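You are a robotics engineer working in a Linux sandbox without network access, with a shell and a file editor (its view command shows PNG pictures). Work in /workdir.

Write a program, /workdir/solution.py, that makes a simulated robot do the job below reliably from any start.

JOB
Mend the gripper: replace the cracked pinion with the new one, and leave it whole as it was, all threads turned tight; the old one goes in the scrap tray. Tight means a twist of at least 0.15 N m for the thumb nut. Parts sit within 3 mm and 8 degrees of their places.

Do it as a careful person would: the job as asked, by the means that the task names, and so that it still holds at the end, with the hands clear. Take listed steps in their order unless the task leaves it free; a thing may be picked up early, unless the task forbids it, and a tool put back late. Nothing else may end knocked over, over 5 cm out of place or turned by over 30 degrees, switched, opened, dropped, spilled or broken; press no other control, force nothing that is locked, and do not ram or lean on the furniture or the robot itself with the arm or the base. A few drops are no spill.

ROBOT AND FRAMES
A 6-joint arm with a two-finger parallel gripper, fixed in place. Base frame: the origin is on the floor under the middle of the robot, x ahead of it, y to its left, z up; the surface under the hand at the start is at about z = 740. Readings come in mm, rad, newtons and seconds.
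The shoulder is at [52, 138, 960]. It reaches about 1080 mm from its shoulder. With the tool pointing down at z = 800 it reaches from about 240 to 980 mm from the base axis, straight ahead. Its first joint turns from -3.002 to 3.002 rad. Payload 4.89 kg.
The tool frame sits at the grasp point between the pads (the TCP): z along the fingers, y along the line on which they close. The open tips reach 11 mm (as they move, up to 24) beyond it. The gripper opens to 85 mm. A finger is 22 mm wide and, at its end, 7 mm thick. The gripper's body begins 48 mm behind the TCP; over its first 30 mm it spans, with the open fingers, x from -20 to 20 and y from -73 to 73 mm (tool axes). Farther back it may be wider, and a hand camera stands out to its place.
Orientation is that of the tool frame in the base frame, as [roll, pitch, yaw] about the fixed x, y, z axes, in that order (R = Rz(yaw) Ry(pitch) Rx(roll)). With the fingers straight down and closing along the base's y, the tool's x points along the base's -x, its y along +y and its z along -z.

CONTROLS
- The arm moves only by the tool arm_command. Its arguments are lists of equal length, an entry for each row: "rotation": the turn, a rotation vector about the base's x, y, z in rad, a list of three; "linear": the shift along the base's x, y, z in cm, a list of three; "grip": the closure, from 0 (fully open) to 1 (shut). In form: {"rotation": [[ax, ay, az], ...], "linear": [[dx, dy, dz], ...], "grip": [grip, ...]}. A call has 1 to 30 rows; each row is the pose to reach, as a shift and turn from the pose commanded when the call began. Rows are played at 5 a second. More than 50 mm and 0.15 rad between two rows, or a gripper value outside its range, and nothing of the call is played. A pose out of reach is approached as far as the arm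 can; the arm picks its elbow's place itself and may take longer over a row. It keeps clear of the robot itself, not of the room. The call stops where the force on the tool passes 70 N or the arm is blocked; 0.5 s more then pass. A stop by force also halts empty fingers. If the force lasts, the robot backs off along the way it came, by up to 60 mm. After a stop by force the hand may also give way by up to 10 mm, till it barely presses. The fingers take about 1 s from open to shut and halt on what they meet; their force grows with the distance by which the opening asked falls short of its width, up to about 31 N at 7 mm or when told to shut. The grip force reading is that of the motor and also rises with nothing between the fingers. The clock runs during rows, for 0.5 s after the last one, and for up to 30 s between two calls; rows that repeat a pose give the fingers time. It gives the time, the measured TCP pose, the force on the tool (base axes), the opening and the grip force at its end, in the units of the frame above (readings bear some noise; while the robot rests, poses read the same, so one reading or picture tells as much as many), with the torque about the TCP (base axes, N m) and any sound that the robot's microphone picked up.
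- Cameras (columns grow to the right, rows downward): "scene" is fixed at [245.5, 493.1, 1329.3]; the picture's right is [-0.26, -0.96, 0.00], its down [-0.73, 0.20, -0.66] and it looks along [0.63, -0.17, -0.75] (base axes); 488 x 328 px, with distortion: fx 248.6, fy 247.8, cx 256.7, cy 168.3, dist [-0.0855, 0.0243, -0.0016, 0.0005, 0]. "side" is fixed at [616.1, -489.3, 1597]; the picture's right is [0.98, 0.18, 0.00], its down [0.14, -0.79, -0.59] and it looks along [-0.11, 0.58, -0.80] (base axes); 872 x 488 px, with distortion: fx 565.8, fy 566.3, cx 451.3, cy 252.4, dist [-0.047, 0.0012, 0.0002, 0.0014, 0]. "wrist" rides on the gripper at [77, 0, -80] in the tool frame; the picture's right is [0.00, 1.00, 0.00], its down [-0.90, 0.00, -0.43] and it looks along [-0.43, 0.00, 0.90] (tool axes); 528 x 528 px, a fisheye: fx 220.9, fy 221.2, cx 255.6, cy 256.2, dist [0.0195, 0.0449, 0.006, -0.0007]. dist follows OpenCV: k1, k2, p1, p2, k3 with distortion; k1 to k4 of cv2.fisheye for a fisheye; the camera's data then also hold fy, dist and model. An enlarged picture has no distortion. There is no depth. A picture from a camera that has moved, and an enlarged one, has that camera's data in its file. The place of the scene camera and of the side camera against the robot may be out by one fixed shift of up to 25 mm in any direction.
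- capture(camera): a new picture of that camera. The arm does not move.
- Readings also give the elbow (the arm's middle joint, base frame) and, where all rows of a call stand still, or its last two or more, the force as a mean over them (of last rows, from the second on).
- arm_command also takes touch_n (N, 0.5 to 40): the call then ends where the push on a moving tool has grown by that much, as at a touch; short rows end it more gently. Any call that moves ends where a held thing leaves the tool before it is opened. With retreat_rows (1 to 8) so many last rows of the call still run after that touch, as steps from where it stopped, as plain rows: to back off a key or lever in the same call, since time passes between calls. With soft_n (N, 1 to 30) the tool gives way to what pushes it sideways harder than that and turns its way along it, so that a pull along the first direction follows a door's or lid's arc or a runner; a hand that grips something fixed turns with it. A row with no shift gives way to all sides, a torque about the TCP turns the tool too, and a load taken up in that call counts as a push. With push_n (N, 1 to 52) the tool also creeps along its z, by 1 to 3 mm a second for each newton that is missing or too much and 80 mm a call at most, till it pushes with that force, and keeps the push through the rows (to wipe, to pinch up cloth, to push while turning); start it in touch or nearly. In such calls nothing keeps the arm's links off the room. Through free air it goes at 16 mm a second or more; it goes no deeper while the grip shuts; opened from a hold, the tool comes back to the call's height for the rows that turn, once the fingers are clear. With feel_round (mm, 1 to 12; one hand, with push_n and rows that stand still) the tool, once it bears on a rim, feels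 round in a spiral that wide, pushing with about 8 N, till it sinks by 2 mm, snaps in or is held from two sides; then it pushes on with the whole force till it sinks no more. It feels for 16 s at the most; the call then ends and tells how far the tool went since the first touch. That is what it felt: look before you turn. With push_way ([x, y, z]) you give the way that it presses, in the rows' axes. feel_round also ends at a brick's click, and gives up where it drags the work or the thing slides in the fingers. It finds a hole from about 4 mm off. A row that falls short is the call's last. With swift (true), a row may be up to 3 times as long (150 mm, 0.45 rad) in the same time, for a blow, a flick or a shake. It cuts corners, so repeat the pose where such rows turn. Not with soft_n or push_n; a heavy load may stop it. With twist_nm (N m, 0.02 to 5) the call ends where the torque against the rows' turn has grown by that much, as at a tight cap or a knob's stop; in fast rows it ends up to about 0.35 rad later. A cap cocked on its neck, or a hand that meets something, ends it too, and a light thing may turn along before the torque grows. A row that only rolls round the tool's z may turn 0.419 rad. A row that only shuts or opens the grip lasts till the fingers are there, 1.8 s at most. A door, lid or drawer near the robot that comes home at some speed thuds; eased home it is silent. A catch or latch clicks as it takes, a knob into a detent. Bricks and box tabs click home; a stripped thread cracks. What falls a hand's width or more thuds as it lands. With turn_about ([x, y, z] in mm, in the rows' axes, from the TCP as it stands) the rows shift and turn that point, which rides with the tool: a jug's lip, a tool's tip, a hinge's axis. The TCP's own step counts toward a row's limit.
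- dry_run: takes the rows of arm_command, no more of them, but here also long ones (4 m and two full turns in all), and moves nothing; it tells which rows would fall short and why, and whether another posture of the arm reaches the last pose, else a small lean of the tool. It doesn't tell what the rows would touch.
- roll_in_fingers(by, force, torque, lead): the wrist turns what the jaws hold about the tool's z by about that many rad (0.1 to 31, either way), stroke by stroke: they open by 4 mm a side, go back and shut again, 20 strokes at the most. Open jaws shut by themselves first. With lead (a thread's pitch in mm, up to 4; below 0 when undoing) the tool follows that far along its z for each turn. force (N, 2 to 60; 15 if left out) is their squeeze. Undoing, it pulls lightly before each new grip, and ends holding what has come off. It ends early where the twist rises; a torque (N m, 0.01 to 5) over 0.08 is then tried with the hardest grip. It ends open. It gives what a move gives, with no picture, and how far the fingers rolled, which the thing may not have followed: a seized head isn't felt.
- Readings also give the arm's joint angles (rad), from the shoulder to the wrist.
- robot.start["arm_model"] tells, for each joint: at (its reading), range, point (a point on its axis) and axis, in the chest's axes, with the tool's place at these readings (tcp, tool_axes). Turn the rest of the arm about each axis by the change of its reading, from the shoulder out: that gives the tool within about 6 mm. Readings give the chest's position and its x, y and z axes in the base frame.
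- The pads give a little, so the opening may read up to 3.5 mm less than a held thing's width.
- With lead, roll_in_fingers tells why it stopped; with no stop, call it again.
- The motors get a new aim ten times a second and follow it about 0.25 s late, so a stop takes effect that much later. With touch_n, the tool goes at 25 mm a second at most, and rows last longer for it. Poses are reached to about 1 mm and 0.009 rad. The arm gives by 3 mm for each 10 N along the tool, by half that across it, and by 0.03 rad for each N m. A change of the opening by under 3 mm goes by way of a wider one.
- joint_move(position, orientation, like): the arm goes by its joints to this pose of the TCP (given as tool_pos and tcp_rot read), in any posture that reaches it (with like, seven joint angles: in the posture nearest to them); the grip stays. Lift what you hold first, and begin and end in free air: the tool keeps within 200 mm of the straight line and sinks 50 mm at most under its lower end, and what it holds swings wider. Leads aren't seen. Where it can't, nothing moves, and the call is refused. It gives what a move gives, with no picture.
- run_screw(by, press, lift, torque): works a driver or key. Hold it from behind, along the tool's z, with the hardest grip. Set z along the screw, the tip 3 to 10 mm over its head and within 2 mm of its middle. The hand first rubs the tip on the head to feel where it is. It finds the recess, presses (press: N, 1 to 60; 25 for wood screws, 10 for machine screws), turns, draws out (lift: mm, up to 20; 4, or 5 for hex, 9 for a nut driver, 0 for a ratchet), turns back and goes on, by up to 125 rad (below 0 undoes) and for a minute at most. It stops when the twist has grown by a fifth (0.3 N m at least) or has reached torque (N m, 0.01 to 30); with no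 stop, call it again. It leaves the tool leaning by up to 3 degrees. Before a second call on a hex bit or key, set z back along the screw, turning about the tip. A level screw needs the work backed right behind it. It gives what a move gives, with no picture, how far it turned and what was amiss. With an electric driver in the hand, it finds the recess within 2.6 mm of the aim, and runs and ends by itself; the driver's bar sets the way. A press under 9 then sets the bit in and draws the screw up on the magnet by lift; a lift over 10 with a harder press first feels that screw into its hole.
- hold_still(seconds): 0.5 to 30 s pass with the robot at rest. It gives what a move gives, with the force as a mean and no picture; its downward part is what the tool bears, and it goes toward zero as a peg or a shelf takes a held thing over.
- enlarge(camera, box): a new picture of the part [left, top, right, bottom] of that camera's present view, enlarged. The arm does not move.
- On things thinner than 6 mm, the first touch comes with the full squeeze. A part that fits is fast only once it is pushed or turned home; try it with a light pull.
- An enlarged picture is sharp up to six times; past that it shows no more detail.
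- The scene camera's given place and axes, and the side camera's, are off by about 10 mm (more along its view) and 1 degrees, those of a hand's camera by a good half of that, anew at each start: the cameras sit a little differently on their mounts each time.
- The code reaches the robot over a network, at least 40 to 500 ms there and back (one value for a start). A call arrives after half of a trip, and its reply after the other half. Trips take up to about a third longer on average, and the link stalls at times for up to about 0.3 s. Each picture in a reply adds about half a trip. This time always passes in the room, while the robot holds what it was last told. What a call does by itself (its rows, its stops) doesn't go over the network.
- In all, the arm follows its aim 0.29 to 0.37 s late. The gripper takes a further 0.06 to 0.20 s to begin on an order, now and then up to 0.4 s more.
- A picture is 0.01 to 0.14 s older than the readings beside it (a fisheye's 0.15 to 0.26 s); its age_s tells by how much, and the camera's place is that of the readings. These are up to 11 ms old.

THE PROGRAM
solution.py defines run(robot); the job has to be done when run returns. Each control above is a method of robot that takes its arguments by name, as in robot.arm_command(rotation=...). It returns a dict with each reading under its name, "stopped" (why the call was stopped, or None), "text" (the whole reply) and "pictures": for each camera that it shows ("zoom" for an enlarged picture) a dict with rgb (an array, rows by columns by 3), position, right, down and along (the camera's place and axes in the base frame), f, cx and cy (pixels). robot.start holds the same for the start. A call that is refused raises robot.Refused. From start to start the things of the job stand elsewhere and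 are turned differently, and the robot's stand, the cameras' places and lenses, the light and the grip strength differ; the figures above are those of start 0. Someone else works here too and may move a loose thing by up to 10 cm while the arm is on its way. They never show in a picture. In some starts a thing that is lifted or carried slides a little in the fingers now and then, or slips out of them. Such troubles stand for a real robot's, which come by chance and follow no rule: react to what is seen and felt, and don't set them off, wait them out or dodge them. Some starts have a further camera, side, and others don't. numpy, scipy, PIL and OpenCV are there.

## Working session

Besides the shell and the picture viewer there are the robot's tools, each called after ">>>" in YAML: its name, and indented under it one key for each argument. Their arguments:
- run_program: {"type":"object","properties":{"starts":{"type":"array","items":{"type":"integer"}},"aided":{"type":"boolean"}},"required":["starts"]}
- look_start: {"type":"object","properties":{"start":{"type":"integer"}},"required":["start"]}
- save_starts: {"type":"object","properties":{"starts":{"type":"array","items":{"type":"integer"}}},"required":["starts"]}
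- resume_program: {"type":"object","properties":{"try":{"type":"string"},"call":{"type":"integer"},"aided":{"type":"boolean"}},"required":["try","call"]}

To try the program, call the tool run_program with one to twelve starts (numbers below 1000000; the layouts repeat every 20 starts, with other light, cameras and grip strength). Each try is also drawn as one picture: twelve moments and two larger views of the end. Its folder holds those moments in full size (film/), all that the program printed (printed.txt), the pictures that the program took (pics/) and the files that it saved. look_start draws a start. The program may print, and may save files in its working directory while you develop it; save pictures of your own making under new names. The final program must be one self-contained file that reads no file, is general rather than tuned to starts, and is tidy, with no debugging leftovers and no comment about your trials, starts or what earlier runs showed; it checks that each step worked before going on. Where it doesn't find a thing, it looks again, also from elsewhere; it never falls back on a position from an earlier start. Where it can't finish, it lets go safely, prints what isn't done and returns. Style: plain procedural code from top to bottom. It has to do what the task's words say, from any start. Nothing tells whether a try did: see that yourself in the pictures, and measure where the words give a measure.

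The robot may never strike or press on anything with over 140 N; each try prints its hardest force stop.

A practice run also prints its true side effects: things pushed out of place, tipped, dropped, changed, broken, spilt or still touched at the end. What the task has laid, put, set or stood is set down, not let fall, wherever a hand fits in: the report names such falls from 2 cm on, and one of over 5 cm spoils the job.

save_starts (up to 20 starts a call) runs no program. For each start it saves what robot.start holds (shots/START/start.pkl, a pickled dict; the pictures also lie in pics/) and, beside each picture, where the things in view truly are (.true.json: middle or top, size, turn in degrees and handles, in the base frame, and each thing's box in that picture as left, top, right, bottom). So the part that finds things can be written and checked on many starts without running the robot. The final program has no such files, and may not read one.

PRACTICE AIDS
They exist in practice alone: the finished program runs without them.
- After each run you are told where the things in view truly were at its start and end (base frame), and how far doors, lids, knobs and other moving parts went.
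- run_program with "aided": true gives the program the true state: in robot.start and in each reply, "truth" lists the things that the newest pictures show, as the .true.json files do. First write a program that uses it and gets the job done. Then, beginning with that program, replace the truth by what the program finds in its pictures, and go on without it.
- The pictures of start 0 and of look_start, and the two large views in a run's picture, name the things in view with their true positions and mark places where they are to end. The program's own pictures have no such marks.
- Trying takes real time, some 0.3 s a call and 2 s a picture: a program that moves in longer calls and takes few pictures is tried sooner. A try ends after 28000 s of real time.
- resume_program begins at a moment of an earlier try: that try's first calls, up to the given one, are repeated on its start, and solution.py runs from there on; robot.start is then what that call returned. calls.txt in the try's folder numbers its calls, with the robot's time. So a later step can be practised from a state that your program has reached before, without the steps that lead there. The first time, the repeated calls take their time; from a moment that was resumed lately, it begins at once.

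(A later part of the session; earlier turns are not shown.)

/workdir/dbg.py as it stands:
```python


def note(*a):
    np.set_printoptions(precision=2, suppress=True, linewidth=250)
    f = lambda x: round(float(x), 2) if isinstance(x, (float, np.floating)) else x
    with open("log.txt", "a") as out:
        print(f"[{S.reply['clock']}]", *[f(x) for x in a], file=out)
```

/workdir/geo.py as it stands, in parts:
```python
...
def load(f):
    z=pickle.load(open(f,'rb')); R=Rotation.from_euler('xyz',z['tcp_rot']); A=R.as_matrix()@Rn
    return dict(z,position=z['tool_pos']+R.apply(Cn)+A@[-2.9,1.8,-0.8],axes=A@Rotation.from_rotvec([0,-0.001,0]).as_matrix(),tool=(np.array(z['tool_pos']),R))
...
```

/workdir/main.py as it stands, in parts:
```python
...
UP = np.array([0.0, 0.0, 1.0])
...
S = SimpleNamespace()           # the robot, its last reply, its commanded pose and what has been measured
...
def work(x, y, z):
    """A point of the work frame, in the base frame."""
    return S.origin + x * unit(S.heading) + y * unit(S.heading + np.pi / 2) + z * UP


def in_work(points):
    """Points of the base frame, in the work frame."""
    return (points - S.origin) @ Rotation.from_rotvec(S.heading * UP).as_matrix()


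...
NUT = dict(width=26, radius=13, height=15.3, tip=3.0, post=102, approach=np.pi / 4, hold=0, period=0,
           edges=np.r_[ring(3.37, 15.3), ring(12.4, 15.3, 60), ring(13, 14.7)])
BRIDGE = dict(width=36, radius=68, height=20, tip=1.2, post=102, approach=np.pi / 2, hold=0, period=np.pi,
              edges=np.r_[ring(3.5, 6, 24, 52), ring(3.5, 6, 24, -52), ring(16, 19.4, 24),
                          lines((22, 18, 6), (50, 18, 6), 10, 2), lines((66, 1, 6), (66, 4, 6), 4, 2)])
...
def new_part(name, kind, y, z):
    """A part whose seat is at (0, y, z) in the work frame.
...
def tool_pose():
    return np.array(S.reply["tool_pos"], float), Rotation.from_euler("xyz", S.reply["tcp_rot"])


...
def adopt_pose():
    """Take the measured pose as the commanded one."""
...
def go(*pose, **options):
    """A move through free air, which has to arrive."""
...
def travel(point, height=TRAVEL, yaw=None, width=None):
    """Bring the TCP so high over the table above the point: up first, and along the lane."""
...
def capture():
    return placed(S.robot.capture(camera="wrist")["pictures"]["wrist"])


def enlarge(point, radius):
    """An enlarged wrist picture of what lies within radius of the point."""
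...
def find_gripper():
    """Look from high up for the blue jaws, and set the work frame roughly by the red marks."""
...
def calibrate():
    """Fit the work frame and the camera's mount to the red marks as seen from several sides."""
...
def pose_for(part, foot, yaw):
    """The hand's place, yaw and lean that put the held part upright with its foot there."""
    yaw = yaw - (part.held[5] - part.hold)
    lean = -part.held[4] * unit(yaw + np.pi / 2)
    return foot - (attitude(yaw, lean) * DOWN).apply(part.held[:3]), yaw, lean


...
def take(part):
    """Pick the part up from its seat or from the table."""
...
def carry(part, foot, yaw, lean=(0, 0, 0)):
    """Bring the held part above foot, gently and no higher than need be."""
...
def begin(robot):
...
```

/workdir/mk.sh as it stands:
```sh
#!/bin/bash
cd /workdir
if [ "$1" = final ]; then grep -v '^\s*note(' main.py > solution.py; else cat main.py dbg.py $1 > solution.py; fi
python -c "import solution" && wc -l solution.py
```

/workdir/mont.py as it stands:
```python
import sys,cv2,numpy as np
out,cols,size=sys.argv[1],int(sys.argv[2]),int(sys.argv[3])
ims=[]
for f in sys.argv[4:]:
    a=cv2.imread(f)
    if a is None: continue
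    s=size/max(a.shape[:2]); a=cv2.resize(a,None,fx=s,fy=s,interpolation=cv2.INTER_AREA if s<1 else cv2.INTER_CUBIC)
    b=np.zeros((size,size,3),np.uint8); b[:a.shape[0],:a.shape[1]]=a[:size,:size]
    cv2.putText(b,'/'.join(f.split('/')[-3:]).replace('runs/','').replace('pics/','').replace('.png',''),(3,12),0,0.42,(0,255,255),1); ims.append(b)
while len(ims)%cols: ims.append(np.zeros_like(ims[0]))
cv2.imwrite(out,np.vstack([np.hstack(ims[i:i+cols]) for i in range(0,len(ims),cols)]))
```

View /workdir/pics/m1.png

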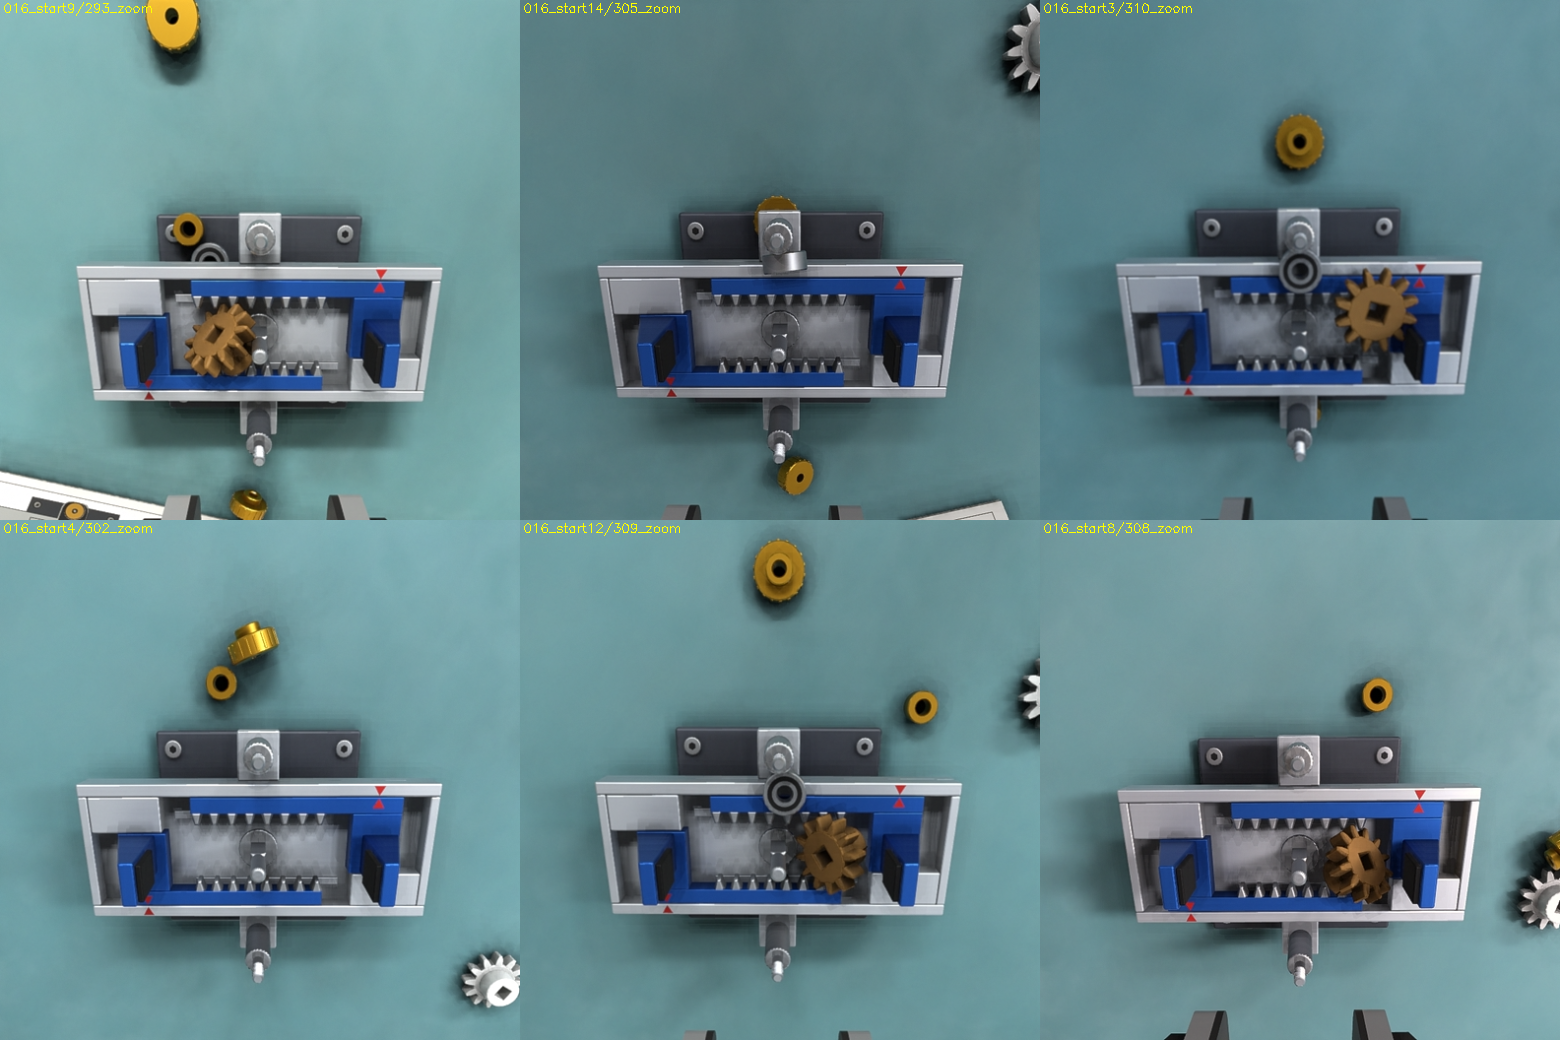

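```bash
cd /workdir && cat > exp_drop.py <<'E'


def truth_of(name):
    r = S.robot.capture(camera="scene")
    T = r["truth"]
    T = T["things"] if isinstance(T, dict) else T
    return [(np.round(in_work(np.array(t["centre"]))), t.get("tilt")) for t in T if "centre" in t and name == t["name"]]


def flat_drops(part, name, x):
    import os
    rng = np.random.default_rng(int.from_bytes(os.urandom(4), "little"))
    yaw = S.heading + np.pi / 2
    for height, speed in ((40, 20), (70, -20), (105, -20), (105, 0)):
        take(part)
        carry(part, work(x, -80, 0), yaw)
        way = np.array([1.0, 0, 0]) * np.sign(x) * speed if speed > 0 else np.array([0, 0, speed * rng.choice([-1, 1])])
        p0 = np.array([x, -80, height]) - 2.5 * way
        go(*pose_for(part, work(*p0), yaw), step=15)
        rows = [pose_for(part, work(*(p0 + k * way)), yaw)[0] - S.pos for k in (1, 2, 3, 4)]
        S.holding = None
        opened = 1 - (part.width + 12) / 85
        S.reply = S.robot.arm_command(rotation=[[0, 0, 0]] * 4, linear=[(r / 10).tolist() for r in rows], grip=[1, 1, opened, opened])
        S.grip = opened
        adopt_pose()
        S.robot.hold_still(seconds=4)
        travel(work(0, -50, 0), 200, yaw)
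        T = truth_of(name)
        T = [t for t in T if t[0][2] < 30]
        t = min(T, key=lambda t: np.linalg.norm(t[0][:2] - [x, -80])) if T else None
        note("DROP", part.name, height, way, t)
        if t is None or t[1] > 5 or np.linalg.norm(t[0][:2] - [x, -80]) > 90:
            return
        part.foot, part.yaw = work(t[0][0], t[0][1], 0), yaw


def run(robot):
    import os
    rng = np.random.default_rng(int.from_bytes(os.urandom(4), "little"))
    begin(robot)
    try:
        find_gripper()
        calibrate()
        NUT["approach"] = np.pi / 2
        nuts = [new_part("near thumb nut", NUT, -52, 88), new_part("far thumb nut", NUT, 52, 88)]
        part = new_part("bearing bridge", BRIDGE, 0, 82)
        flat_drops(nuts[0], "thumb nut", 260)
        flat_drops(nuts[1], "thumb nut", 160)
        take(part)
        way, h = [((110, 0), 114), ((0, -128), 107), ((75, -95), 114)][rng.integers(3)]
        x, y = rng.uniform(0.05, 1) * np.array(way)
        go(pose_for(part, work(0, 0, h), S.yaw)[0], step=10)
        go(*pose_for(part, work(x, y, h), S.yaw), step=10)
        S.holding = None
        go(width=part.width + 7)
        S.robot.hold_still(seconds=1)
        go(S.pos + 100 * UP)
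        travel(work(0, 0, 0), 260)
        enlarge(work(0, -20, 40), 150)
        note("DROP", part.name, x, y, h, truth_of("bearing bridge"), truth_of("gripper jaw"))
    except Trouble as trouble:
        print("Not done:", trouble)
E
./mk.sh exp_drop.py
```

```text
960 solution.py
```

>>> run_program:
  starts: [0,1,2,3,4,8,9,10,12,14]
  aided: true

```text
start 0: the program ran to its end; ended at 415 s after 245 calls; force stops 0; side effects: gr bridge on the floor; picture: runs/017_start0/film.png
truly, at the start (base frame, mm): gripper jaw middle [552.0, 156.0, 815.0], turned -45.0 degrees; gripper jaw middle [594.0, 141.0, 815.0], turned 135.0 degrees; new pinion middle [323.0, 320.0, 752.0], turned -69.0 degrees; bearing bridge middle [573.0, 148.0, 832.0], turned -45.0 degrees; thumb nut middle [536.0, 112.0, 835.0], turned -45.0 degrees; thumb nut middle [610.0, 185.0, 835.0], turned -45.0 degrees; cracked pinion middle [573.0, 148.0, 797.0], turned -45.0 degrees; scrap top [820.0, -99.0, 744.0], turned -48.0 degrees; leaflet middle [798.0, 355.0, 873.0], turned -63.0 degrees
truly, at the end (base frame, mm): gripper jaw middle [552.0, 156.0, 815.0], turned -45.0 degrees; gripper jaw middle [594.0, 141.0, 815.0], turned 135.0 degrees; new pinion middle [323.0, 320.0, 752.0], turned -69.0 degrees; shaft bearing middle [573.0, 148.0, 825.0], turned -45.0 degrees; bearing bridge middle [288.0, -239.0, 10.0], turned -12.0 degrees; thumb nut middle [747.0, -147.0, 747.0], turned -137.0 degrees; thumb nut middle [593.0, -36.0, 747.0], turned 2.0 degrees; cracked pinion middle [573.0, 148.0, 797.0], turned -45.0 degrees; scrap top [820.0, -99.0, 744.0], turned -48.0 degrees; leaflet middle [798.0, 355.0, 873.0], turned -63.0 degrees; scrap tray middle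 [820.0, -99.0, 755.0], turned -48.0 degrees

start 1: the program ran to its end; ended at 381 s after 208 calls; force stops 0; side effects: none; picture: runs/017_start1/film.png
truly, at the start (base frame, mm): gripper jaw middle [517.0, 262.0, 815.0], turned -45.0 degrees; gripper jaw middle [558.0, 247.0, 815.0], turned 135.0 degrees; new pinion middle [484.0, 447.0, 752.0], turned -109.0 degrees; bearing bridge middle [537.0, 254.0, 832.0], turned -45.0 degrees; thumb nut middle [501.0, 218.0, 835.0], turned -45.0 degrees; thumb nut middle [574.0, 291.0, 835.0], turned -45.0 degrees; cracked pinion middle [537.0, 254.0, 797.0], turned -45.0 degrees; scrap top [785.0, 7.0, 744.0], turned -48.0 degrees; scrap tray middle [785.0, 7.0, 755.0], turned -48.0 degrees
truly, at the end (base frame, mm): gripper jaw middle [517.0, 262.0, 815.0], turned -45.0 degrees; gripper jaw middle [558.0, 247.0, 815.0], turned 135.0 degrees; new pinion middle [484.0, 447.0, 752.0], turned -109.0 degrees; shaft bearing middle [537.0, 255.0, 825.0], turned -45.0 degrees; bearing bridge middle [553.0, 238.0, 812.0], turned 135.0 degrees; thumb nut middle [645.0, 79.0, 747.0], turned 156.0 degrees; thumb nut middle [544.0, 138.0, 747.0], turned -131.0 degrees; cracked pinion middle [537.0, 254.0, 797.0], turned -45.0 degrees; scrap top [785.0, 7.0, 744.0], turned -48.0 degrees; leaflet middle [755.0, 418.0, 873.0], turned -40.0 degrees; scrap tray middle [785.0, 7.0, 755.0], turned -48.0 degrees

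start 2: the program ran to its end; ended at 403 s after 232 calls; force stops 0; side effects: none; picture: runs/017_start2/film.png
truly, at the start (base frame, mm): gripper jaw middle [623.0, 156.0, 815.0], turned -45.0 degrees; gripper jaw middle [664.0, 141.0, 815.0], turned 135.0 degrees; new pinion middle [416.0, 362.0, 752.0], turned -157.0 degrees; bearing bridge middle [643.0, 148.0, 832.0], turned -45.0 degrees; thumb nut middle [607.0, 112.0, 835.0], turned -45.0 degrees; thumb nut middle [680.0, 185.0, 835.0], turned -45.0 degrees; cracked pinion middle [643.0, 148.0, 797.0], turned -45.0 degrees; scrap top [891.0, -99.0, 744.0], turned -48.0 degrees
truly, at the end (base frame, mm): gripper jaw middle [623.0, 156.0, 815.0], turned -45.0 degrees; gripper jaw middle [664.0, 141.0, 815.0], turned 135.0 degrees; new pinion middle [416.0, 362.0, 752.0], turned -157.0 degrees; shaft bearing middle [643.0, 149.0, 825.0], turned -45.0 degrees; bearing bridge middle [752.0, 47.0, 750.0], turned -37.0 degrees; thumb nut middle [735.0, -73.0, 747.0], turned -93.0 degrees; thumb nut middle [777.0, -117.0, 747.0], turned -156.0 degrees; cracked pinion middle [643.0, 148.0, 797.0], turned -45.0 degrees; scrap top [891.0, -99.0, 744.0], turned -48.0 degrees; leaflet middle [958.0, 350.0, 873.0], turned -41.0 degrees; scrap tray middle [891.0, -99.0, 755.0], turned -48.0 degrees

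start 3: the program ran to its end; ended at 454 s after 277 calls; force stops 0; side effects: none; picture: runs/017_start3/film.png
truly, at the start (base frame, mm): gripper jaw middle [658.0, 120.0, 815.0], turned -45.0 degrees; gripper jaw middle [700.0, 106.0, 815.0], turned 135.0 degrees; new pinion middle [386.0, 324.0, 752.0], turned 114.0 degrees; bearing bridge middle [679.0, 113.0, 832.0], turned -45.0 degrees; thumb nut middle [642.0, 76.0, 835.0], turned -45.0 degrees; thumb nut middle [716.0, 150.0, 835.0], turned -45.0 degrees; cracked pinion middle [679.0, 113.0, 797.0], turned -45.0 degrees; scrap top [926.0, -135.0, 744.0], turned -48.0 degrees
truly, at the end (base frame, mm): gripper jaw middle [658.0, 120.0, 815.0], turned -45.0 degrees; gripper jaw middle [700.0, 105.0, 815.0], turned 135.0 degrees; new pinion middle [386.0, 324.0, 752.0], turned 114.0 degrees; shaft bearing middle [679.0, 113.0, 825.0], turned -45.0 degrees; bearing bridge middle [703.0, 81.0, 806.0], turned 134.0 degrees; thumb nut middle [827.0, -136.0, 747.0], turned 71.0 degrees; thumb nut middle [674.0, 18.0, 749.0], turned -157.0 degrees; cracked pinion middle [679.0, 113.0, 797.0], turned -45.0 degrees; scrap top [933.0, -132.0, 744.0], turned -51.0 degrees; leaflet middle [1029.0, 292.0, 873.0], turned -43.0 degrees; scrap tray middle [933.0, -132.0, 755.0], turned -51.0 degrees

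start 4: the program ran to its end; ended at 404 s after 226 calls; force stops 0; side effects: none; picture: runs/017_start4/film.png
truly, at the start (base frame, mm): gripper jaw middle [729.0, 191.0, 815.0], turned -45.0 degrees; gripper jaw middle [770.0, 177.0, 815.0], turned 135.0 degrees; new pinion middle [706.0, 378.0, 752.0], turned -166.0 degrees; bearing bridge middle [750.0, 184.0, 832.0], turned -45.0 degrees; thumb nut middle [713.0, 147.0, 835.0], turned -45.0 degrees; thumb nut middle [786.0, 221.0, 835.0], turned -45.0 degrees; cracked pinion middle [750.0, 184.0, 797.0], turned -45.0 degrees; scrap top [997.0, -64.0, 744.0], turned -48.0 degrees
truly, at the end (base frame, mm): gripper jaw middle [729.0, 191.0, 815.0], turned -45.0 degrees; gripper jaw middle [770.0, 177.0, 815.0], turned 135.0 degrees; new pinion middle [706.0, 378.0, 752.0], turned -166.0 degrees; spacer bush middle [749.0, 184.0, 815.0], turned -45.0 degrees; shaft bearing middle [749.0, 184.0, 825.0], turned -45.0 degrees; bearing bridge middle [733.0, 75.0, 750.0], turned -179.0 degrees; thumb nut middle [901.0, -84.0, 747.0], turned -135.0 degrees; thumb nut middle [700.0, 31.0, 747.0], turned -62.0 degrees; cracked pinion middle [750.0, 184.0, 797.0], turned -45.0 degrees; scrap top [997.0, -64.0, 744.0], turned -48.0 degrees; leaflet middle [1043.0, 416.0, 873.0], turned -55.0 degrees; scrap tray middle [997.0, -64.0, 755.0], turned -48.0 degrees

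start 8: the program ran to its end; ended at 575 s after 295 calls; force stops 0; side effects: gr nut0 on the floor; picture: runs/017_start8/film.png
truly, at the start (base frame, mm): gripper jaw middle [658.0, 191.0, 815.0], turned -45.0 degrees; gripper jaw middle [700.0, 176.0, 815.0], turned 135.0 degrees; new pinion middle [588.0, 328.0, 752.0], turned 129.0 degrees; bearing bridge middle [679.0, 184.0, 832.0], turned -45.0 degrees; thumb nut middle [642.0, 147.0, 835.0], turned -45.0 degrees; thumb nut middle [716.0, 220.0, 835.0], turned -45.0 degrees; cracked pinion middle [679.0, 184.0, 797.0], turned -45.0 degrees; scrap top [926.0, -64.0, 744.0], turned -48.0 degrees
truly, at the end (base frame, mm): gripper jaw middle [658.0, 191.0, 815.0], turned -45.0 degrees; gripper jaw middle [699.0, 177.0, 815.0], turned 135.0 degrees; new pinion middle [588.0, 328.0, 752.0], turned 129.0 degrees; shaft bearing middle [679.0, 184.0, 825.0], turned -45.0 degrees; bearing bridge middle [811.0, 7.0, 750.0], turned 120.0 degrees; thumb nut middle [648.0, -963.0, 7.0], turned 173.0 degrees; thumb nut middle [721.0, -18.0, 747.0], turned 103.0 degrees; cracked pinion middle [679.0, 184.0, 797.0], turned -45.0 degrees; scrap top [926.0, -64.0, 744.0], turned -48.0 degrees; leaflet middle [960.0, 409.0, 873.0], turned -58.0 degrees; scrap tray middle [926.0, -64.0, 755.0], turned -48.0 degrees

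start 9: the program ran to its end; ended at 332 s after 212 calls; force stops 0; side effects: none; picture: runs/017_start9/film.png
truly, at the start (base frame, mm): gripper jaw middle [517.0, 120.0, 815.0], turned -45.0 degrees; gripper jaw middle [558.0, 106.0, 815.0], turned 135.0 degrees; new pinion middle [294.0, 365.0, 752.0], turned 48.0 degrees; bearing bridge middle [537.0, 113.0, 832.0], turned -45.0 degrees; thumb nut middle [501.0, 76.0, 835.0], turned -45.0 degrees; thumb nut middle [574.0, 150.0, 835.0], turned -45.0 degrees; cracked pinion middle [537.0, 113.0, 797.0], turned -45.0 degrees; scrap top [785.0, -135.0, 744.0], turned -48.0 degrees
truly, at the end (base frame, mm): gripper jaw middle [517.0, 120.0, 815.0], turned -45.0 degrees; gripper jaw middle [559.0, 104.0, 815.0], turned 135.0 degrees; new pinion middle [294.0, 365.0, 752.0], turned 48.0 degrees; shaft bearing middle [537.0, 113.0, 826.0], turned -48.0 degrees; bearing bridge middle [517.0, 13.0, 765.0], turned 164.0 degrees; thumb nut middle [720.0, -193.0, 747.0], turned -138.0 degrees; thumb nut middle [581.0, -91.0, 747.0], turned 111.0 degrees; cracked pinion middle [537.0, 113.0, 797.0], turned -47.0 degrees; scrap top [785.0, -135.0, 744.0], turned -48.0 degrees; leaflet middle [748.0, 246.0, 873.0], turned -59.0 degrees; scrap tray middle [785.0, -135.0, 755.0], turned -48.0 degrees

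start 10: the program ran to its end; ended at 352 s after 205 calls; force stops 0; side effects: none; picture: runs/017_start10/film.png
truly, at the start (base frame, mm): gripper jaw middle [623.0, 156.0, 815.0], turned -45.0 degrees; gripper jaw middle [664.0, 141.0, 815.0], turned 135.0 degrees; new pinion middle [451.0, 224.0, 752.0], turned 21.0 degrees; bearing bridge middle [643.0, 148.0, 832.0], turned -45.0 degrees; thumb nut middle [607.0, 112.0, 835.0], turned -45.0 degrees; thumb nut middle [680.0, 185.0, 835.0], turned -45.0 degrees; cracked pinion middle [643.0, 148.0, 797.0], turned -45.0 degrees; scrap top [891.0, -99.0, 744.0], turned -48.0 degrees
truly, at the end (base frame, mm): gripper jaw middle [623.0, 156.0, 815.0], turned -45.0 degrees; gripper jaw middle [664.0, 141.0, 815.0], turned 135.0 degrees; new pinion middle [451.0, 224.0, 752.0], turned 21.0 degrees; spacer bush middle [644.0, 148.0, 815.0], turned -45.0 degrees; shaft bearing middle [644.0, 149.0, 825.0], turned -45.0 degrees; bearing bridge middle [590.0, 95.0, 806.0], turned -46.0 degrees; thumb nut middle [800.0, -102.0, 747.0], turned -45.0 degrees; thumb nut middle [682.0, -158.0, 747.0], turned 95.0 degrees; cracked pinion middle [643.0, 148.0, 797.0], turned -45.0 degrees; scrap top [892.0, -98.0, 744.0], turned -49.0 degrees; leaflet middle [918.0, 268.0, 873.0], turned -53.0 degrees; scrap tray middle [892.0, -98.0, 755.0], turned -49.0 degrees

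start 12: the program ran to its end; ended at 343 s after 189 calls; force stops 0; side effects: none; picture: runs/017_start12/film.png
truly, at the start (base frame, mm): gripper jaw middle [552.0, 226.0, 815.0], turned -45.0 degrees; gripper jaw middle [594.0, 212.0, 815.0], turned 135.0 degrees; new pinion middle [405.0, 274.0, 752.0], turned 146.0 degrees; bearing bridge middle [573.0, 219.0, 832.0], turned -45.0 degrees; thumb nut middle [536.0, 182.0, 835.0], turned -45.0 degrees; thumb nut middle [610.0, 256.0, 835.0], turned -45.0 degrees; cracked pinion middle [573.0, 219.0, 797.0], turned -45.0 degrees; scrap top [820.0, -28.0, 744.0], turned -48.0 degrees
truly, at the end (base frame, mm): gripper jaw middle [552.0, 226.0, 815.0], turned -45.0 degrees; gripper jaw middle [594.0, 212.0, 815.0], turned 135.0 degrees; new pinion middle [405.0, 274.0, 752.0], turned 146.0 degrees; spacer bush middle [573.0, 219.0, 815.0], turned -45.0 degrees; shaft bearing middle [573.0, 219.0, 825.0], turned -45.0 degrees; bearing bridge middle [591.0, 113.0, 750.0], turned 64.0 degrees; thumb nut middle [672.0, 9.0, 747.0], turned -146.0 degrees; thumb nut middle [640.0, 38.0, 753.0], turned -139.0 degrees; cracked pinion middle [573.0, 219.0, 797.0], turned -45.0 degrees; scrap top [820.0, -28.0, 744.0], turned -48.0 degrees; leaflet middle [882.0, 383.0, 873.0], turned -32.0 degrees; scrap tray middle [820.0, -28.0, 755.0], turned -48.0 degrees

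start 14: the program ran to its end; ended at 335 s after 210 calls; force stops 0; side effects: none; picture: runs/017_start14/film.png
truly, at the start (base frame, mm): gripper jaw middle [481.0, 156.0, 815.0], turned -45.0 degrees; gripper jaw middle [523.0, 141.0, 815.0], turned 135.0 degrees; new pinion middle [308.0, 147.0, 752.0], turned -93.0 degrees; bearing bridge middle [502.0, 148.0, 832.0], turned -45.0 degrees; thumb nut middle [465.0, 112.0, 835.0], turned -45.0 degrees; thumb nut middle [539.0, 185.0, 835.0], turned -45.0 degrees; cracked pinion middle [502.0, 148.0, 797.0], turned -45.0 degrees; scrap top [750.0, -99.0, 744.0], turned -48.0 degrees
truly, at the end (base frame, mm): gripper jaw middle [481.0, 156.0, 815.0], turned -45.0 degrees; gripper jaw middle [523.0, 141.0, 815.0], turned 135.0 degrees; new pinion middle [308.0, 147.0, 752.0], turned -93.0 degrees; shaft bearing middle [502.0, 148.0, 825.0], turned -45.0 degrees; bearing bridge middle [466.0, 54.0, 779.0], turned -41.0 degrees; thumb nut middle [697.0, -189.0, 747.0], turned -148.0 degrees; thumb nut middle [522.0, -1.0, 747.0], turned -94.0 degrees; cracked pinion middle [502.0, 148.0, 797.0], turned -45.0 degrees; scrap top [750.0, -99.0, 744.0], turned -48.0 degrees; leaflet middle [715.0, 341.0, 873.0], turned -30.0 degrees; scrap tray middle [750.0, -99.0, 755.0], turned -48.0 degrees
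```

```bash
cd /workdir && grep -h "DROP .*thumb" runs/017_*/log.txt | sed -e 's/array//g; s/thumb nut//g; s/.*DROP//; s/ \+/ /g' | sort -k2,2n | cut -c1-90;  grep -h "DROP bearing" runs/017_*/log.txt | sed -e 's/array//g; s/.*DROP bearing bridge//; s/ \+/ /g'; for s in 0 1 2 3 4 8 9 10 12 14; do ls runs/017_start$s/pics/*zoom.png | tail -1; done > /tmp/l.txt; python mont.py pics/m1.png 5 330 $(cat /tmp/l.txt)
```

```text
 far 40 [20. 0. 0.] (([ 175., -113., 7.]), 180)
 far 40 [20. 0. 0.] (([120., -91., 7.]), 180)
 far 40 [20. 0. 0.] (([152., -78., 7.]), 0)
 far 40 [20. 0. 0.] (([152., -80., 7.]), 0)
 far 40 [20. 0. 0.] (([155., -79., 7.]), 0)
 far 40 [20. 0. 0.] (([156., -80., 8.]), 0)
 far 40 [20. 0. 0.] (([162., -81., 7.]), 0)
 far 40 [20. 0. 0.] (([172., -83., 7.]), 0)
 far 40 [20. 0. 0.] (([176., -80., 13.]), 90)
 far 40 [20. 0. 0.] (([180., -80., 7.]), 0)
 near 40 [20. 0. 0.] (([200., -48., 7.]), 180)
 near 40 [20. 0. 0.] (([219., -78., 7.]), 180)
 near 40 [20. 0. 0.] (([221., -92., 7.]), 180)
 near 40 [20. 0. 0.] (([249., -81., 7.]), 0)
 near 40 [20. 0. 0.] (([252., -81., 7.]), 0)
 near 40 [20. 0. 0.] (([253., -82., 7.]), 0)
 near 40 [20. 0. 0.] (([257., -81., 8.]), 0)
 near 40 [20. 0. 0.] (([258., -80., 7.]), 0)
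 near 40 [20. 0. 0.] (([263., -78., 7.]), 0)
 near 40 [20. 0. 0.] (([288., -66., 7.]), 180)
 far 70 [ 0 0 -20] (([ 64., -71., 9.]), 10)
 far 70 [ 0 0 -20] (([ 73., -142., 7.]), 180)
 far 70 [ 0 0 -20] (([161., -80., 8.]), 0)
 far 70 [ 0 0 -20] (([200., -48., 7.]), 180)
 far 70 [ 0 0 -20] (([288., -66., 7.]), 180)
 far 70 [ 0 0 20] (([153., -81., 7.]), 0)
 far 70 [ 0 0 20] (([172., -88., 7.]), 0)
 near 70 [ 0 0 -20] (([ 377., -100., 7.]), 180)
 near 70 [ 0 0 20] (([252., -80., 8.]), 0)
 near 70 [ 0 0 20] (([274., -90., 7.]), 0)
 near 70 [ 0 0 20] (([297., -82., 7.]), 180)
 near 70 [ 0 0 20] (([332., -85., 7.]), 180)
 near 70 [ 0 0 20] (([345., -87., 7.]), 180)
 far 105 [ 0 0 -20] (([221., -92., 7.]), 180)
 far 105 [ 0 0 20] (([ 145., -116., 7.]), 180)
 far 105 [ 0 0 20] (([153., -79., 8.]), 0)
 far 105 [0 0 0] (([ 173., -113., 8.]), 180)
 near 105 [ 0 0 -20] (([ 790., -832., -732.]), 180)
 near 105 [ 0 0 -20] (([260., -81., 7.]), 0)
 near 105 [0 0 0] (([281., -72., 7.]), 180)
 0.0 -65.04 107 [(([ 73., -475., -730.]), 0)] [(([-20., -9., 75.]), 0), (([20., 10., 75.]), 0)]
 34.47 0.0 114 [(([23., -0., 72.]), 99)] [(([-20., -9., 75.]), 0), (([20., 9., 75.]), 0)]
 0.0 -79.87 107 [(([ 0., -75., 66.]), 73)] [(([-20., -9., 75.]), 0), (([20., 9., 75.]), 0)]
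 0.0 -74.18 107 [(([ 88., -62., 10.]), 180)] [(([-20., -10., 75.]), 0), (([20., 10., 75.]), 0)]
 31.65 -40.08 114 [(([ 41., -92., 39.]), 27)] [(([-20., -10., 75.]), 0), (([20., 10., 75.]), 0)]
 99.68 0.0 114 [(([148., 5., 10.]), 0)] [(([-20., -9., 75.]), 0), (([20., 9., 75.]), 0)]
 4.83 -6.12 114 [(([40., -6., 66.]), 132)] [(([-20., -10., 75.]), 0), (([21., 9., 75.]), 0)]
 48.76 -61.77 114 [(([ 65., -89., 10.]), 180)] [(([-20., -9., 75.]), 0), (([19., 10., 75.]), 0)]
 91.57 0.0 114 [(([218., -31., 11.]), 180)] [(([-20., -10., 76.]), 0), (([19., 10., 76.]), 0)]
 14.01 -17.75 114 [(([ 56., -85., 25.]), 152)] [(([-19., -10., 75.]), 0), (([22., 9., 75.]), 0)]
```

View /workdir/pics/m1.png

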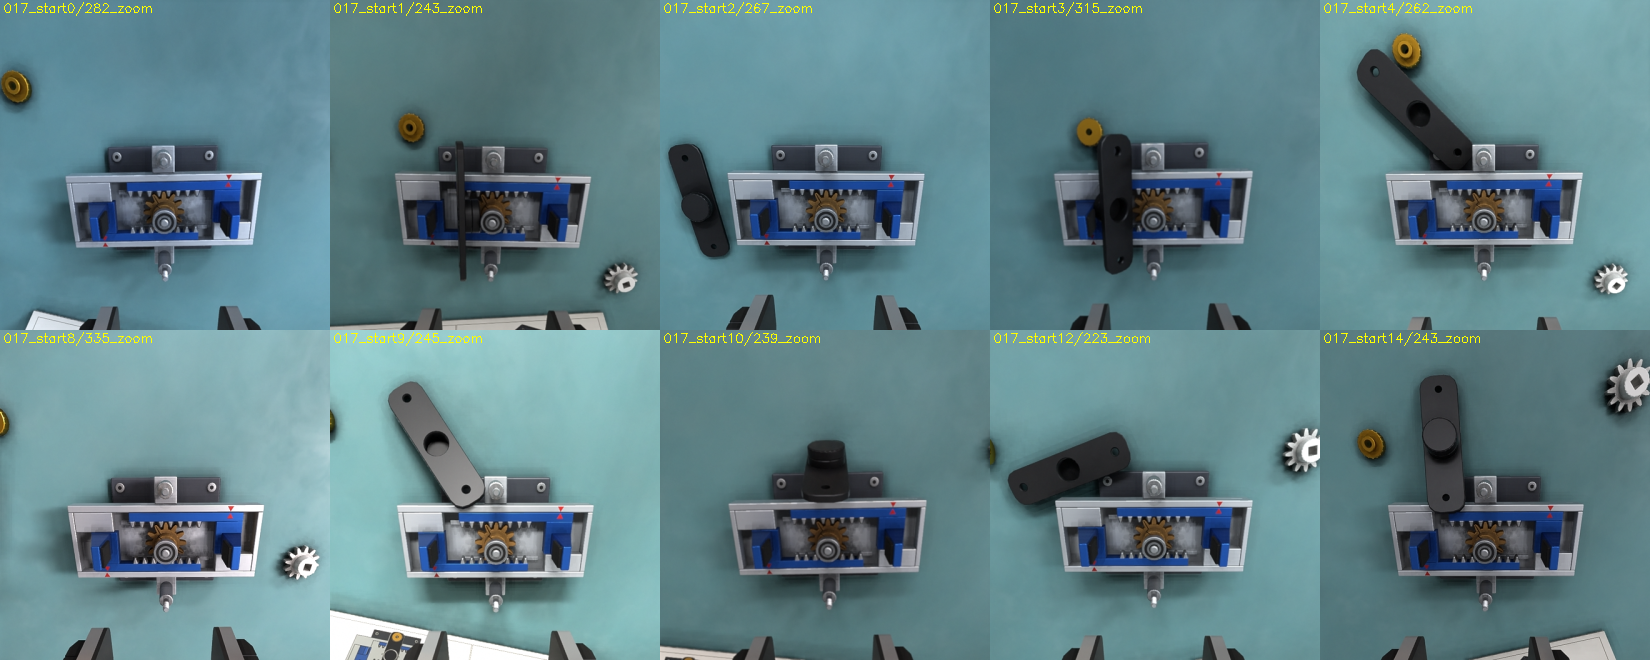

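```bash
cd /workdir
cat > exp_hand.py <<'E'


def run(robot):
    import pickle
    begin(robot)
    cam = np.array(robot.start["pictures"]["side"]["position"])
    P = np.array([560.0, 0.0, 1020.0])
    v = (P - cam) / np.linalg.norm(P - cam)
    z = -UP + v * v[2]; z /= np.linalg.norm(z)
    out = []
    go(P, width=40)
    for name in "AB":
        if name == "A":
            y = v; x = np.cross(y, z)
        else:
            x = v; y = np.cross(z, x)
        R = Rotation.from_matrix(np.array([x, y, z]).T)
        S.reply = robot.joint_move(position=P.tolist(), orientation=R.as_euler("xyz").tolist())
        side = robot.capture(camera="side")["pictures"]["side"]
        ax = np.array([side["right"], side["down"], side["along"]]).T
        c = (P - 90 * z - cam) @ ax
        u, w = c[:2] / c[2] * side["f"] + [side["cx"], side["cy"]]
        r = robot.enlarge(camera="side", box=[int(u - 150), max(int(w - 150), 0), int(u + 150), int(w + 150)])
        out.append((tool_pose()[0], tool_pose()[1].as_matrix(), {k: (np.array(q) if k != "model" else q) for k, q in r["pictures"]["zoom"].items()}))
    pickle.dump((out, robot.start["arm_model"]), open("hand.pkl", "wb"))
E
./mk.sh exp_hand.py
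```

```text
923 solution.py
```

>>> run_program:
  starts: [0]

```text
start 0: the program ran to its end; ended at 8 s after 8 calls; force stops 0; side effects: none; picture: runs/018_start0/film.png
truly, at the start (base frame, mm): gripper jaw middle [552.0, 156.0, 815.0], turned -45.0 degrees; gripper jaw middle [594.0, 141.0, 815.0], turned 135.0 degrees; new pinion middle [323.0, 320.0, 752.0], turned -69.0 degrees; bearing bridge middle [573.0, 148.0, 832.0], turned -45.0 degrees; thumb nut middle [536.0, 112.0, 835.0], turned -45.0 degrees; thumb nut middle [610.0, 185.0, 835.0], turned -45.0 degrees; cracked pinion middle [573.0, 148.0, 797.0], turned -45.0 degrees; scrap top [820.0, -99.0, 744.0], turned -48.0 degrees; leaflet middle [798.0, 355.0, 873.0], turned -63.0 degrees
truly, at the end (base frame, mm): gripper jaw middle [552.0, 156.0, 815.0], turned -45.0 degrees; gripper jaw middle [594.0, 141.0, 815.0], turned 135.0 degrees; new pinion middle [323.0, 320.0, 752.0], turned -69.0 degrees; bearing bridge middle [573.0, 148.0, 832.0], turned -45.0 degrees; thumb nut middle [536.0, 112.0, 835.0], turned -45.0 degrees; thumb nut middle [610.0, 185.0, 835.0], turned -45.0 degrees; cracked pinion middle [573.0, 148.0, 797.0], turned -45.0 degrees; scrap top [820.0, -99.0, 744.0], turned -48.0 degrees; scrap tray middle [820.0, -99.0, 755.0], turned -48.0 degrees
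```

```bash
cd /workdir && cat > handpic.py <<'E'
import pickle,numpy as np,cv2
out,model=pickle.load(open('runs/018_start0/hand.pkl','rb'))
ims=[]
for k,(p,R,v) in enumerate(out):
    ax=np.array([v['right'],v['down'],v['along']],float).T
    s=0.4
    a=np.arange(-130,130,s); b=np.arange(-300,40,s)
    A,B=np.meshgrid(a,b)
    P=p+A[...,None]*R[:,k]+B[...,None]*R[:,2]
    L=(P-v['position'])@ax
    px=(L[...,:2]/L[...,2:]*v['f']+[v['cx'],v['cy']]).astype(np.float32)
    im=cv2.remap(v['rgb'],px[...,0],px[...,1],cv2.INTER_CUBIC)[...,::-1].copy()
    im=(255*(im/255.)**0.55).astype(np.uint8)
    for t in range(-120,121,20):
        x=int((t+130)/s); cv2.line(im,(x,0),(x,len(b)),(0,255,255) if t==0 else (0,160,160),1); cv2.putText(im,str(t),(x-12,12),0,0.4,(0,0,255),1)
    for t in range(-280,41,20):
        y=int((t+300)/s); cv2.line(im,(0,y),(len(a),y),(0,255,255) if t==0 else (0,160,160),1); cv2.putText(im,str(t),(2,y-2),0,0.4,(0,0,255),1)
    ims.append(im)
cv2.imwrite('pics/hand.png',np.hstack(ims))
print(model)
E
python handpic.py | cut -c1-1500
```

```text
{'at': [0.06074, -0.06301, 0.0, 1.78739, 1.72473, 1.57097, 0.06039], 'range': [[-2.96706, 2.96706], [-1.65806, 1.95477], [0.0, 0.0], [0.03491, 2.86234], [-1.15192, 4.76475], [-2.96706, 2.96706], [-3.05433, 3.05433]], 'point': [[60.0, 0.0, 0.0], [51.6, 137.7, 0.0], [51.6, 137.7, 0.0], [32.9, 5.4, 424.2], [419.6, 28.8, 364.1], [411.9, 155.6, 364.1], [511.7, 161.7, 264.1]], 'axis': [[0.0, 0.0, 1.0], [-0.0606, 0.9982, 0.0], [0.0, 0.0, 0.0], [-0.0606, 0.9982, 0.0], [0.0606, -0.9982, 0.0], [-0.9982, -0.0606, -0.0001], [0.0001, -0.0001, -1.0]], 'slides': [False, False, False, False, False, False, False], 'tcp': [511.7, 161.7, 122.1], 'tool_axes': [[-1.0, -0.0003, -0.0001], [-0.0003, 1.0, -0.0001], [0.0001, -0.0001, -1.0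]]}
```

View /workdir/pics/hand.png

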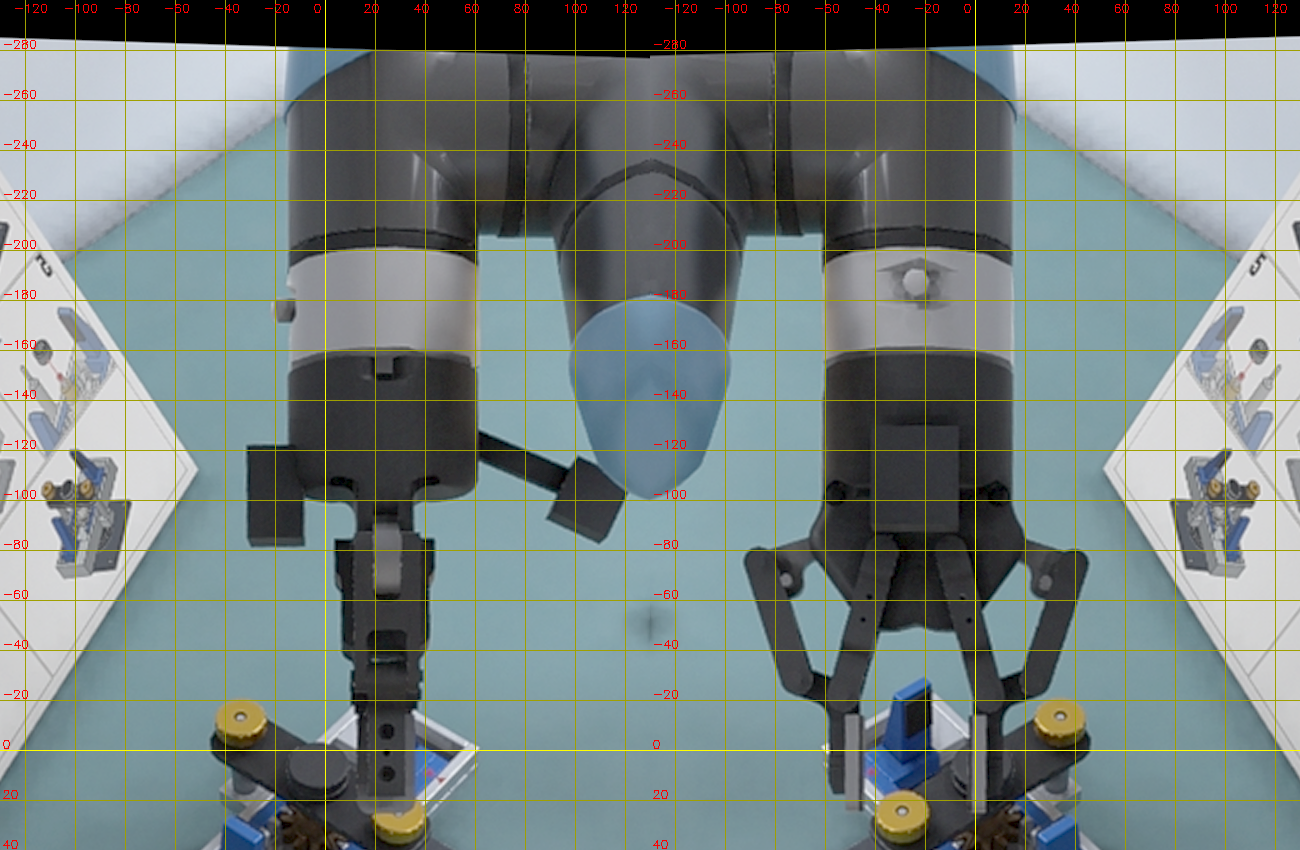

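```bash
cd /workdir
python - <<'E'
import pickle,numpy as np,json,glob
for s in range(20):
    st=pickle.load(open(f'shots/{s}/start.pkl','rb'))
    m=st['arm_model']; P=np.array(m['point'])
    T={}
    for f in glob.glob(f'shots/{s}/pics/*.true.json'):
        for t in json.load(open(f))['things']: T[t['name']]=t
    o=np.array(T['bearing bridge']['centre'][:2]); R=np.array([[1,-1],[1,1]])/2**.5
    L=T.get('leaflet'); np_=T.get('new pinion')
    print(s,st['chest position'],P[0],P[1].round(),np.linalg.norm(P[3]-P[2]).round(),np.linalg.norm(P[4]-P[3]).round(), (R@(np.array(L['centre'][:2])-o)).round() if L else None, L['yaw']+45 if L else '', (R@(np.array(np_['centre'][:2])-o)).round() if np_ else None)
E
python mont.py pics/m1.png 2 600 runs/016_start14/pics/305_zoom.png runs/015_start13/pics/010_zoom.png
```

```text
0 [0.0, 0.1, 960.1] [60.  0.  0.] [ 52. 138.   0.] 445.0 392.0 [ 13. 305.] -18.0 [-298.  -55.]
1 [-0.0, -0.0, 959.9] [60.  0.  0.] [111. 128.   0.] 445.0 392.0 None  [-174.   99.]
2 [0.1, 0.1, 959.8] [60.  0.  0.] [130. 119.   0.] 445.0 392.0 None  [-312.   -9.]
3 [0.1, -0.1, 960.0] [60.  0.  0.] [-24. 110.   0.] 445.0 392.0 None  [-356.  -58.]
4 [-0.0, -0.1, 959.9] [60.  0.  0.] [114. 127.   0.] 445.0 392.0 None  [-168.  106.]
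5 [0.0, -0.2, 960.0] [60.  0.  0.] [ 16. 131.   0.] 445.0 392.0 None  [-179.    2.]
6 [-0.0, 0.0, 960.1] [60.  0.  0.] [138. 114.   0.] 445.0 392.0 None  [-248.   97.]
7 [-0.1, 0.2, 960.0] [60.  0.  0.] [ 88. 135.   0.] 445.0 392.0 None  [-224.   22.]
8 [-0.0, 0.0, 959.9] [60.  0.  0.] [ 72. 138.   0.] 445.0 392.0 None  [-166.   37.]
9 [0.0, -0.1, 959.9] [60.  0.  0.] [163.  92.   0.] 445.0 392.0 None  [-350.    6.]
10 [0.0, -0.1, 959.8] [60.  0.  0.] [132. 118.   0.] 445.0 392.0 None  [-190.  -82.]
11 [-0.2, -0.2, 960.1] [60.  0.  0.] [114. 127.   0.] 445.0 392.0 None  [-250.  -54.]
12 [-0.0, 0.1, 960.0] [60.  0.  0.] [-25. 109.   0.] 445.0 392.0 None  [-158.  -80.]
13 [0.0, -0.0, 960.2] [60.  0.  0.] [ 44. 137.   0.] 445.0 392.0 None  [-149.   13.]
14 [0.1, 0.1, 960.1] [60.  0.  0.] [-41.  94.   0.] 445.0 392.0 None  [-136. -138.]
15 [0.0, 0.1, 960.0] [60.  0.  0.] [ -9. 120.   0.] 445.0 392.0 None  [-187.   43.]
16 [-0.0, 0.1, 960.0] [60.  0.  0.] [ 72. 138.   0.] 445.0 392.0 [132. 313.] -8.0 [-103.  142.]
17 [-0.0, -0.0, 960.0] [60.  0.  0.] [-34. 101.   0.] 445.0 392.0 None  [  61. -150.]
18 [0.1, 0.0, 960.0] [60.  0.  0.] [149. 106.   0.] 445.0 392.0 None  [-141.   16.]
19 [0.0, 0.0, 960.1] [60.  0.  0.] [ 44. 137.   0.] 445.0 392.0 [138. 267.] 11.0 [-156.  -28.]
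```

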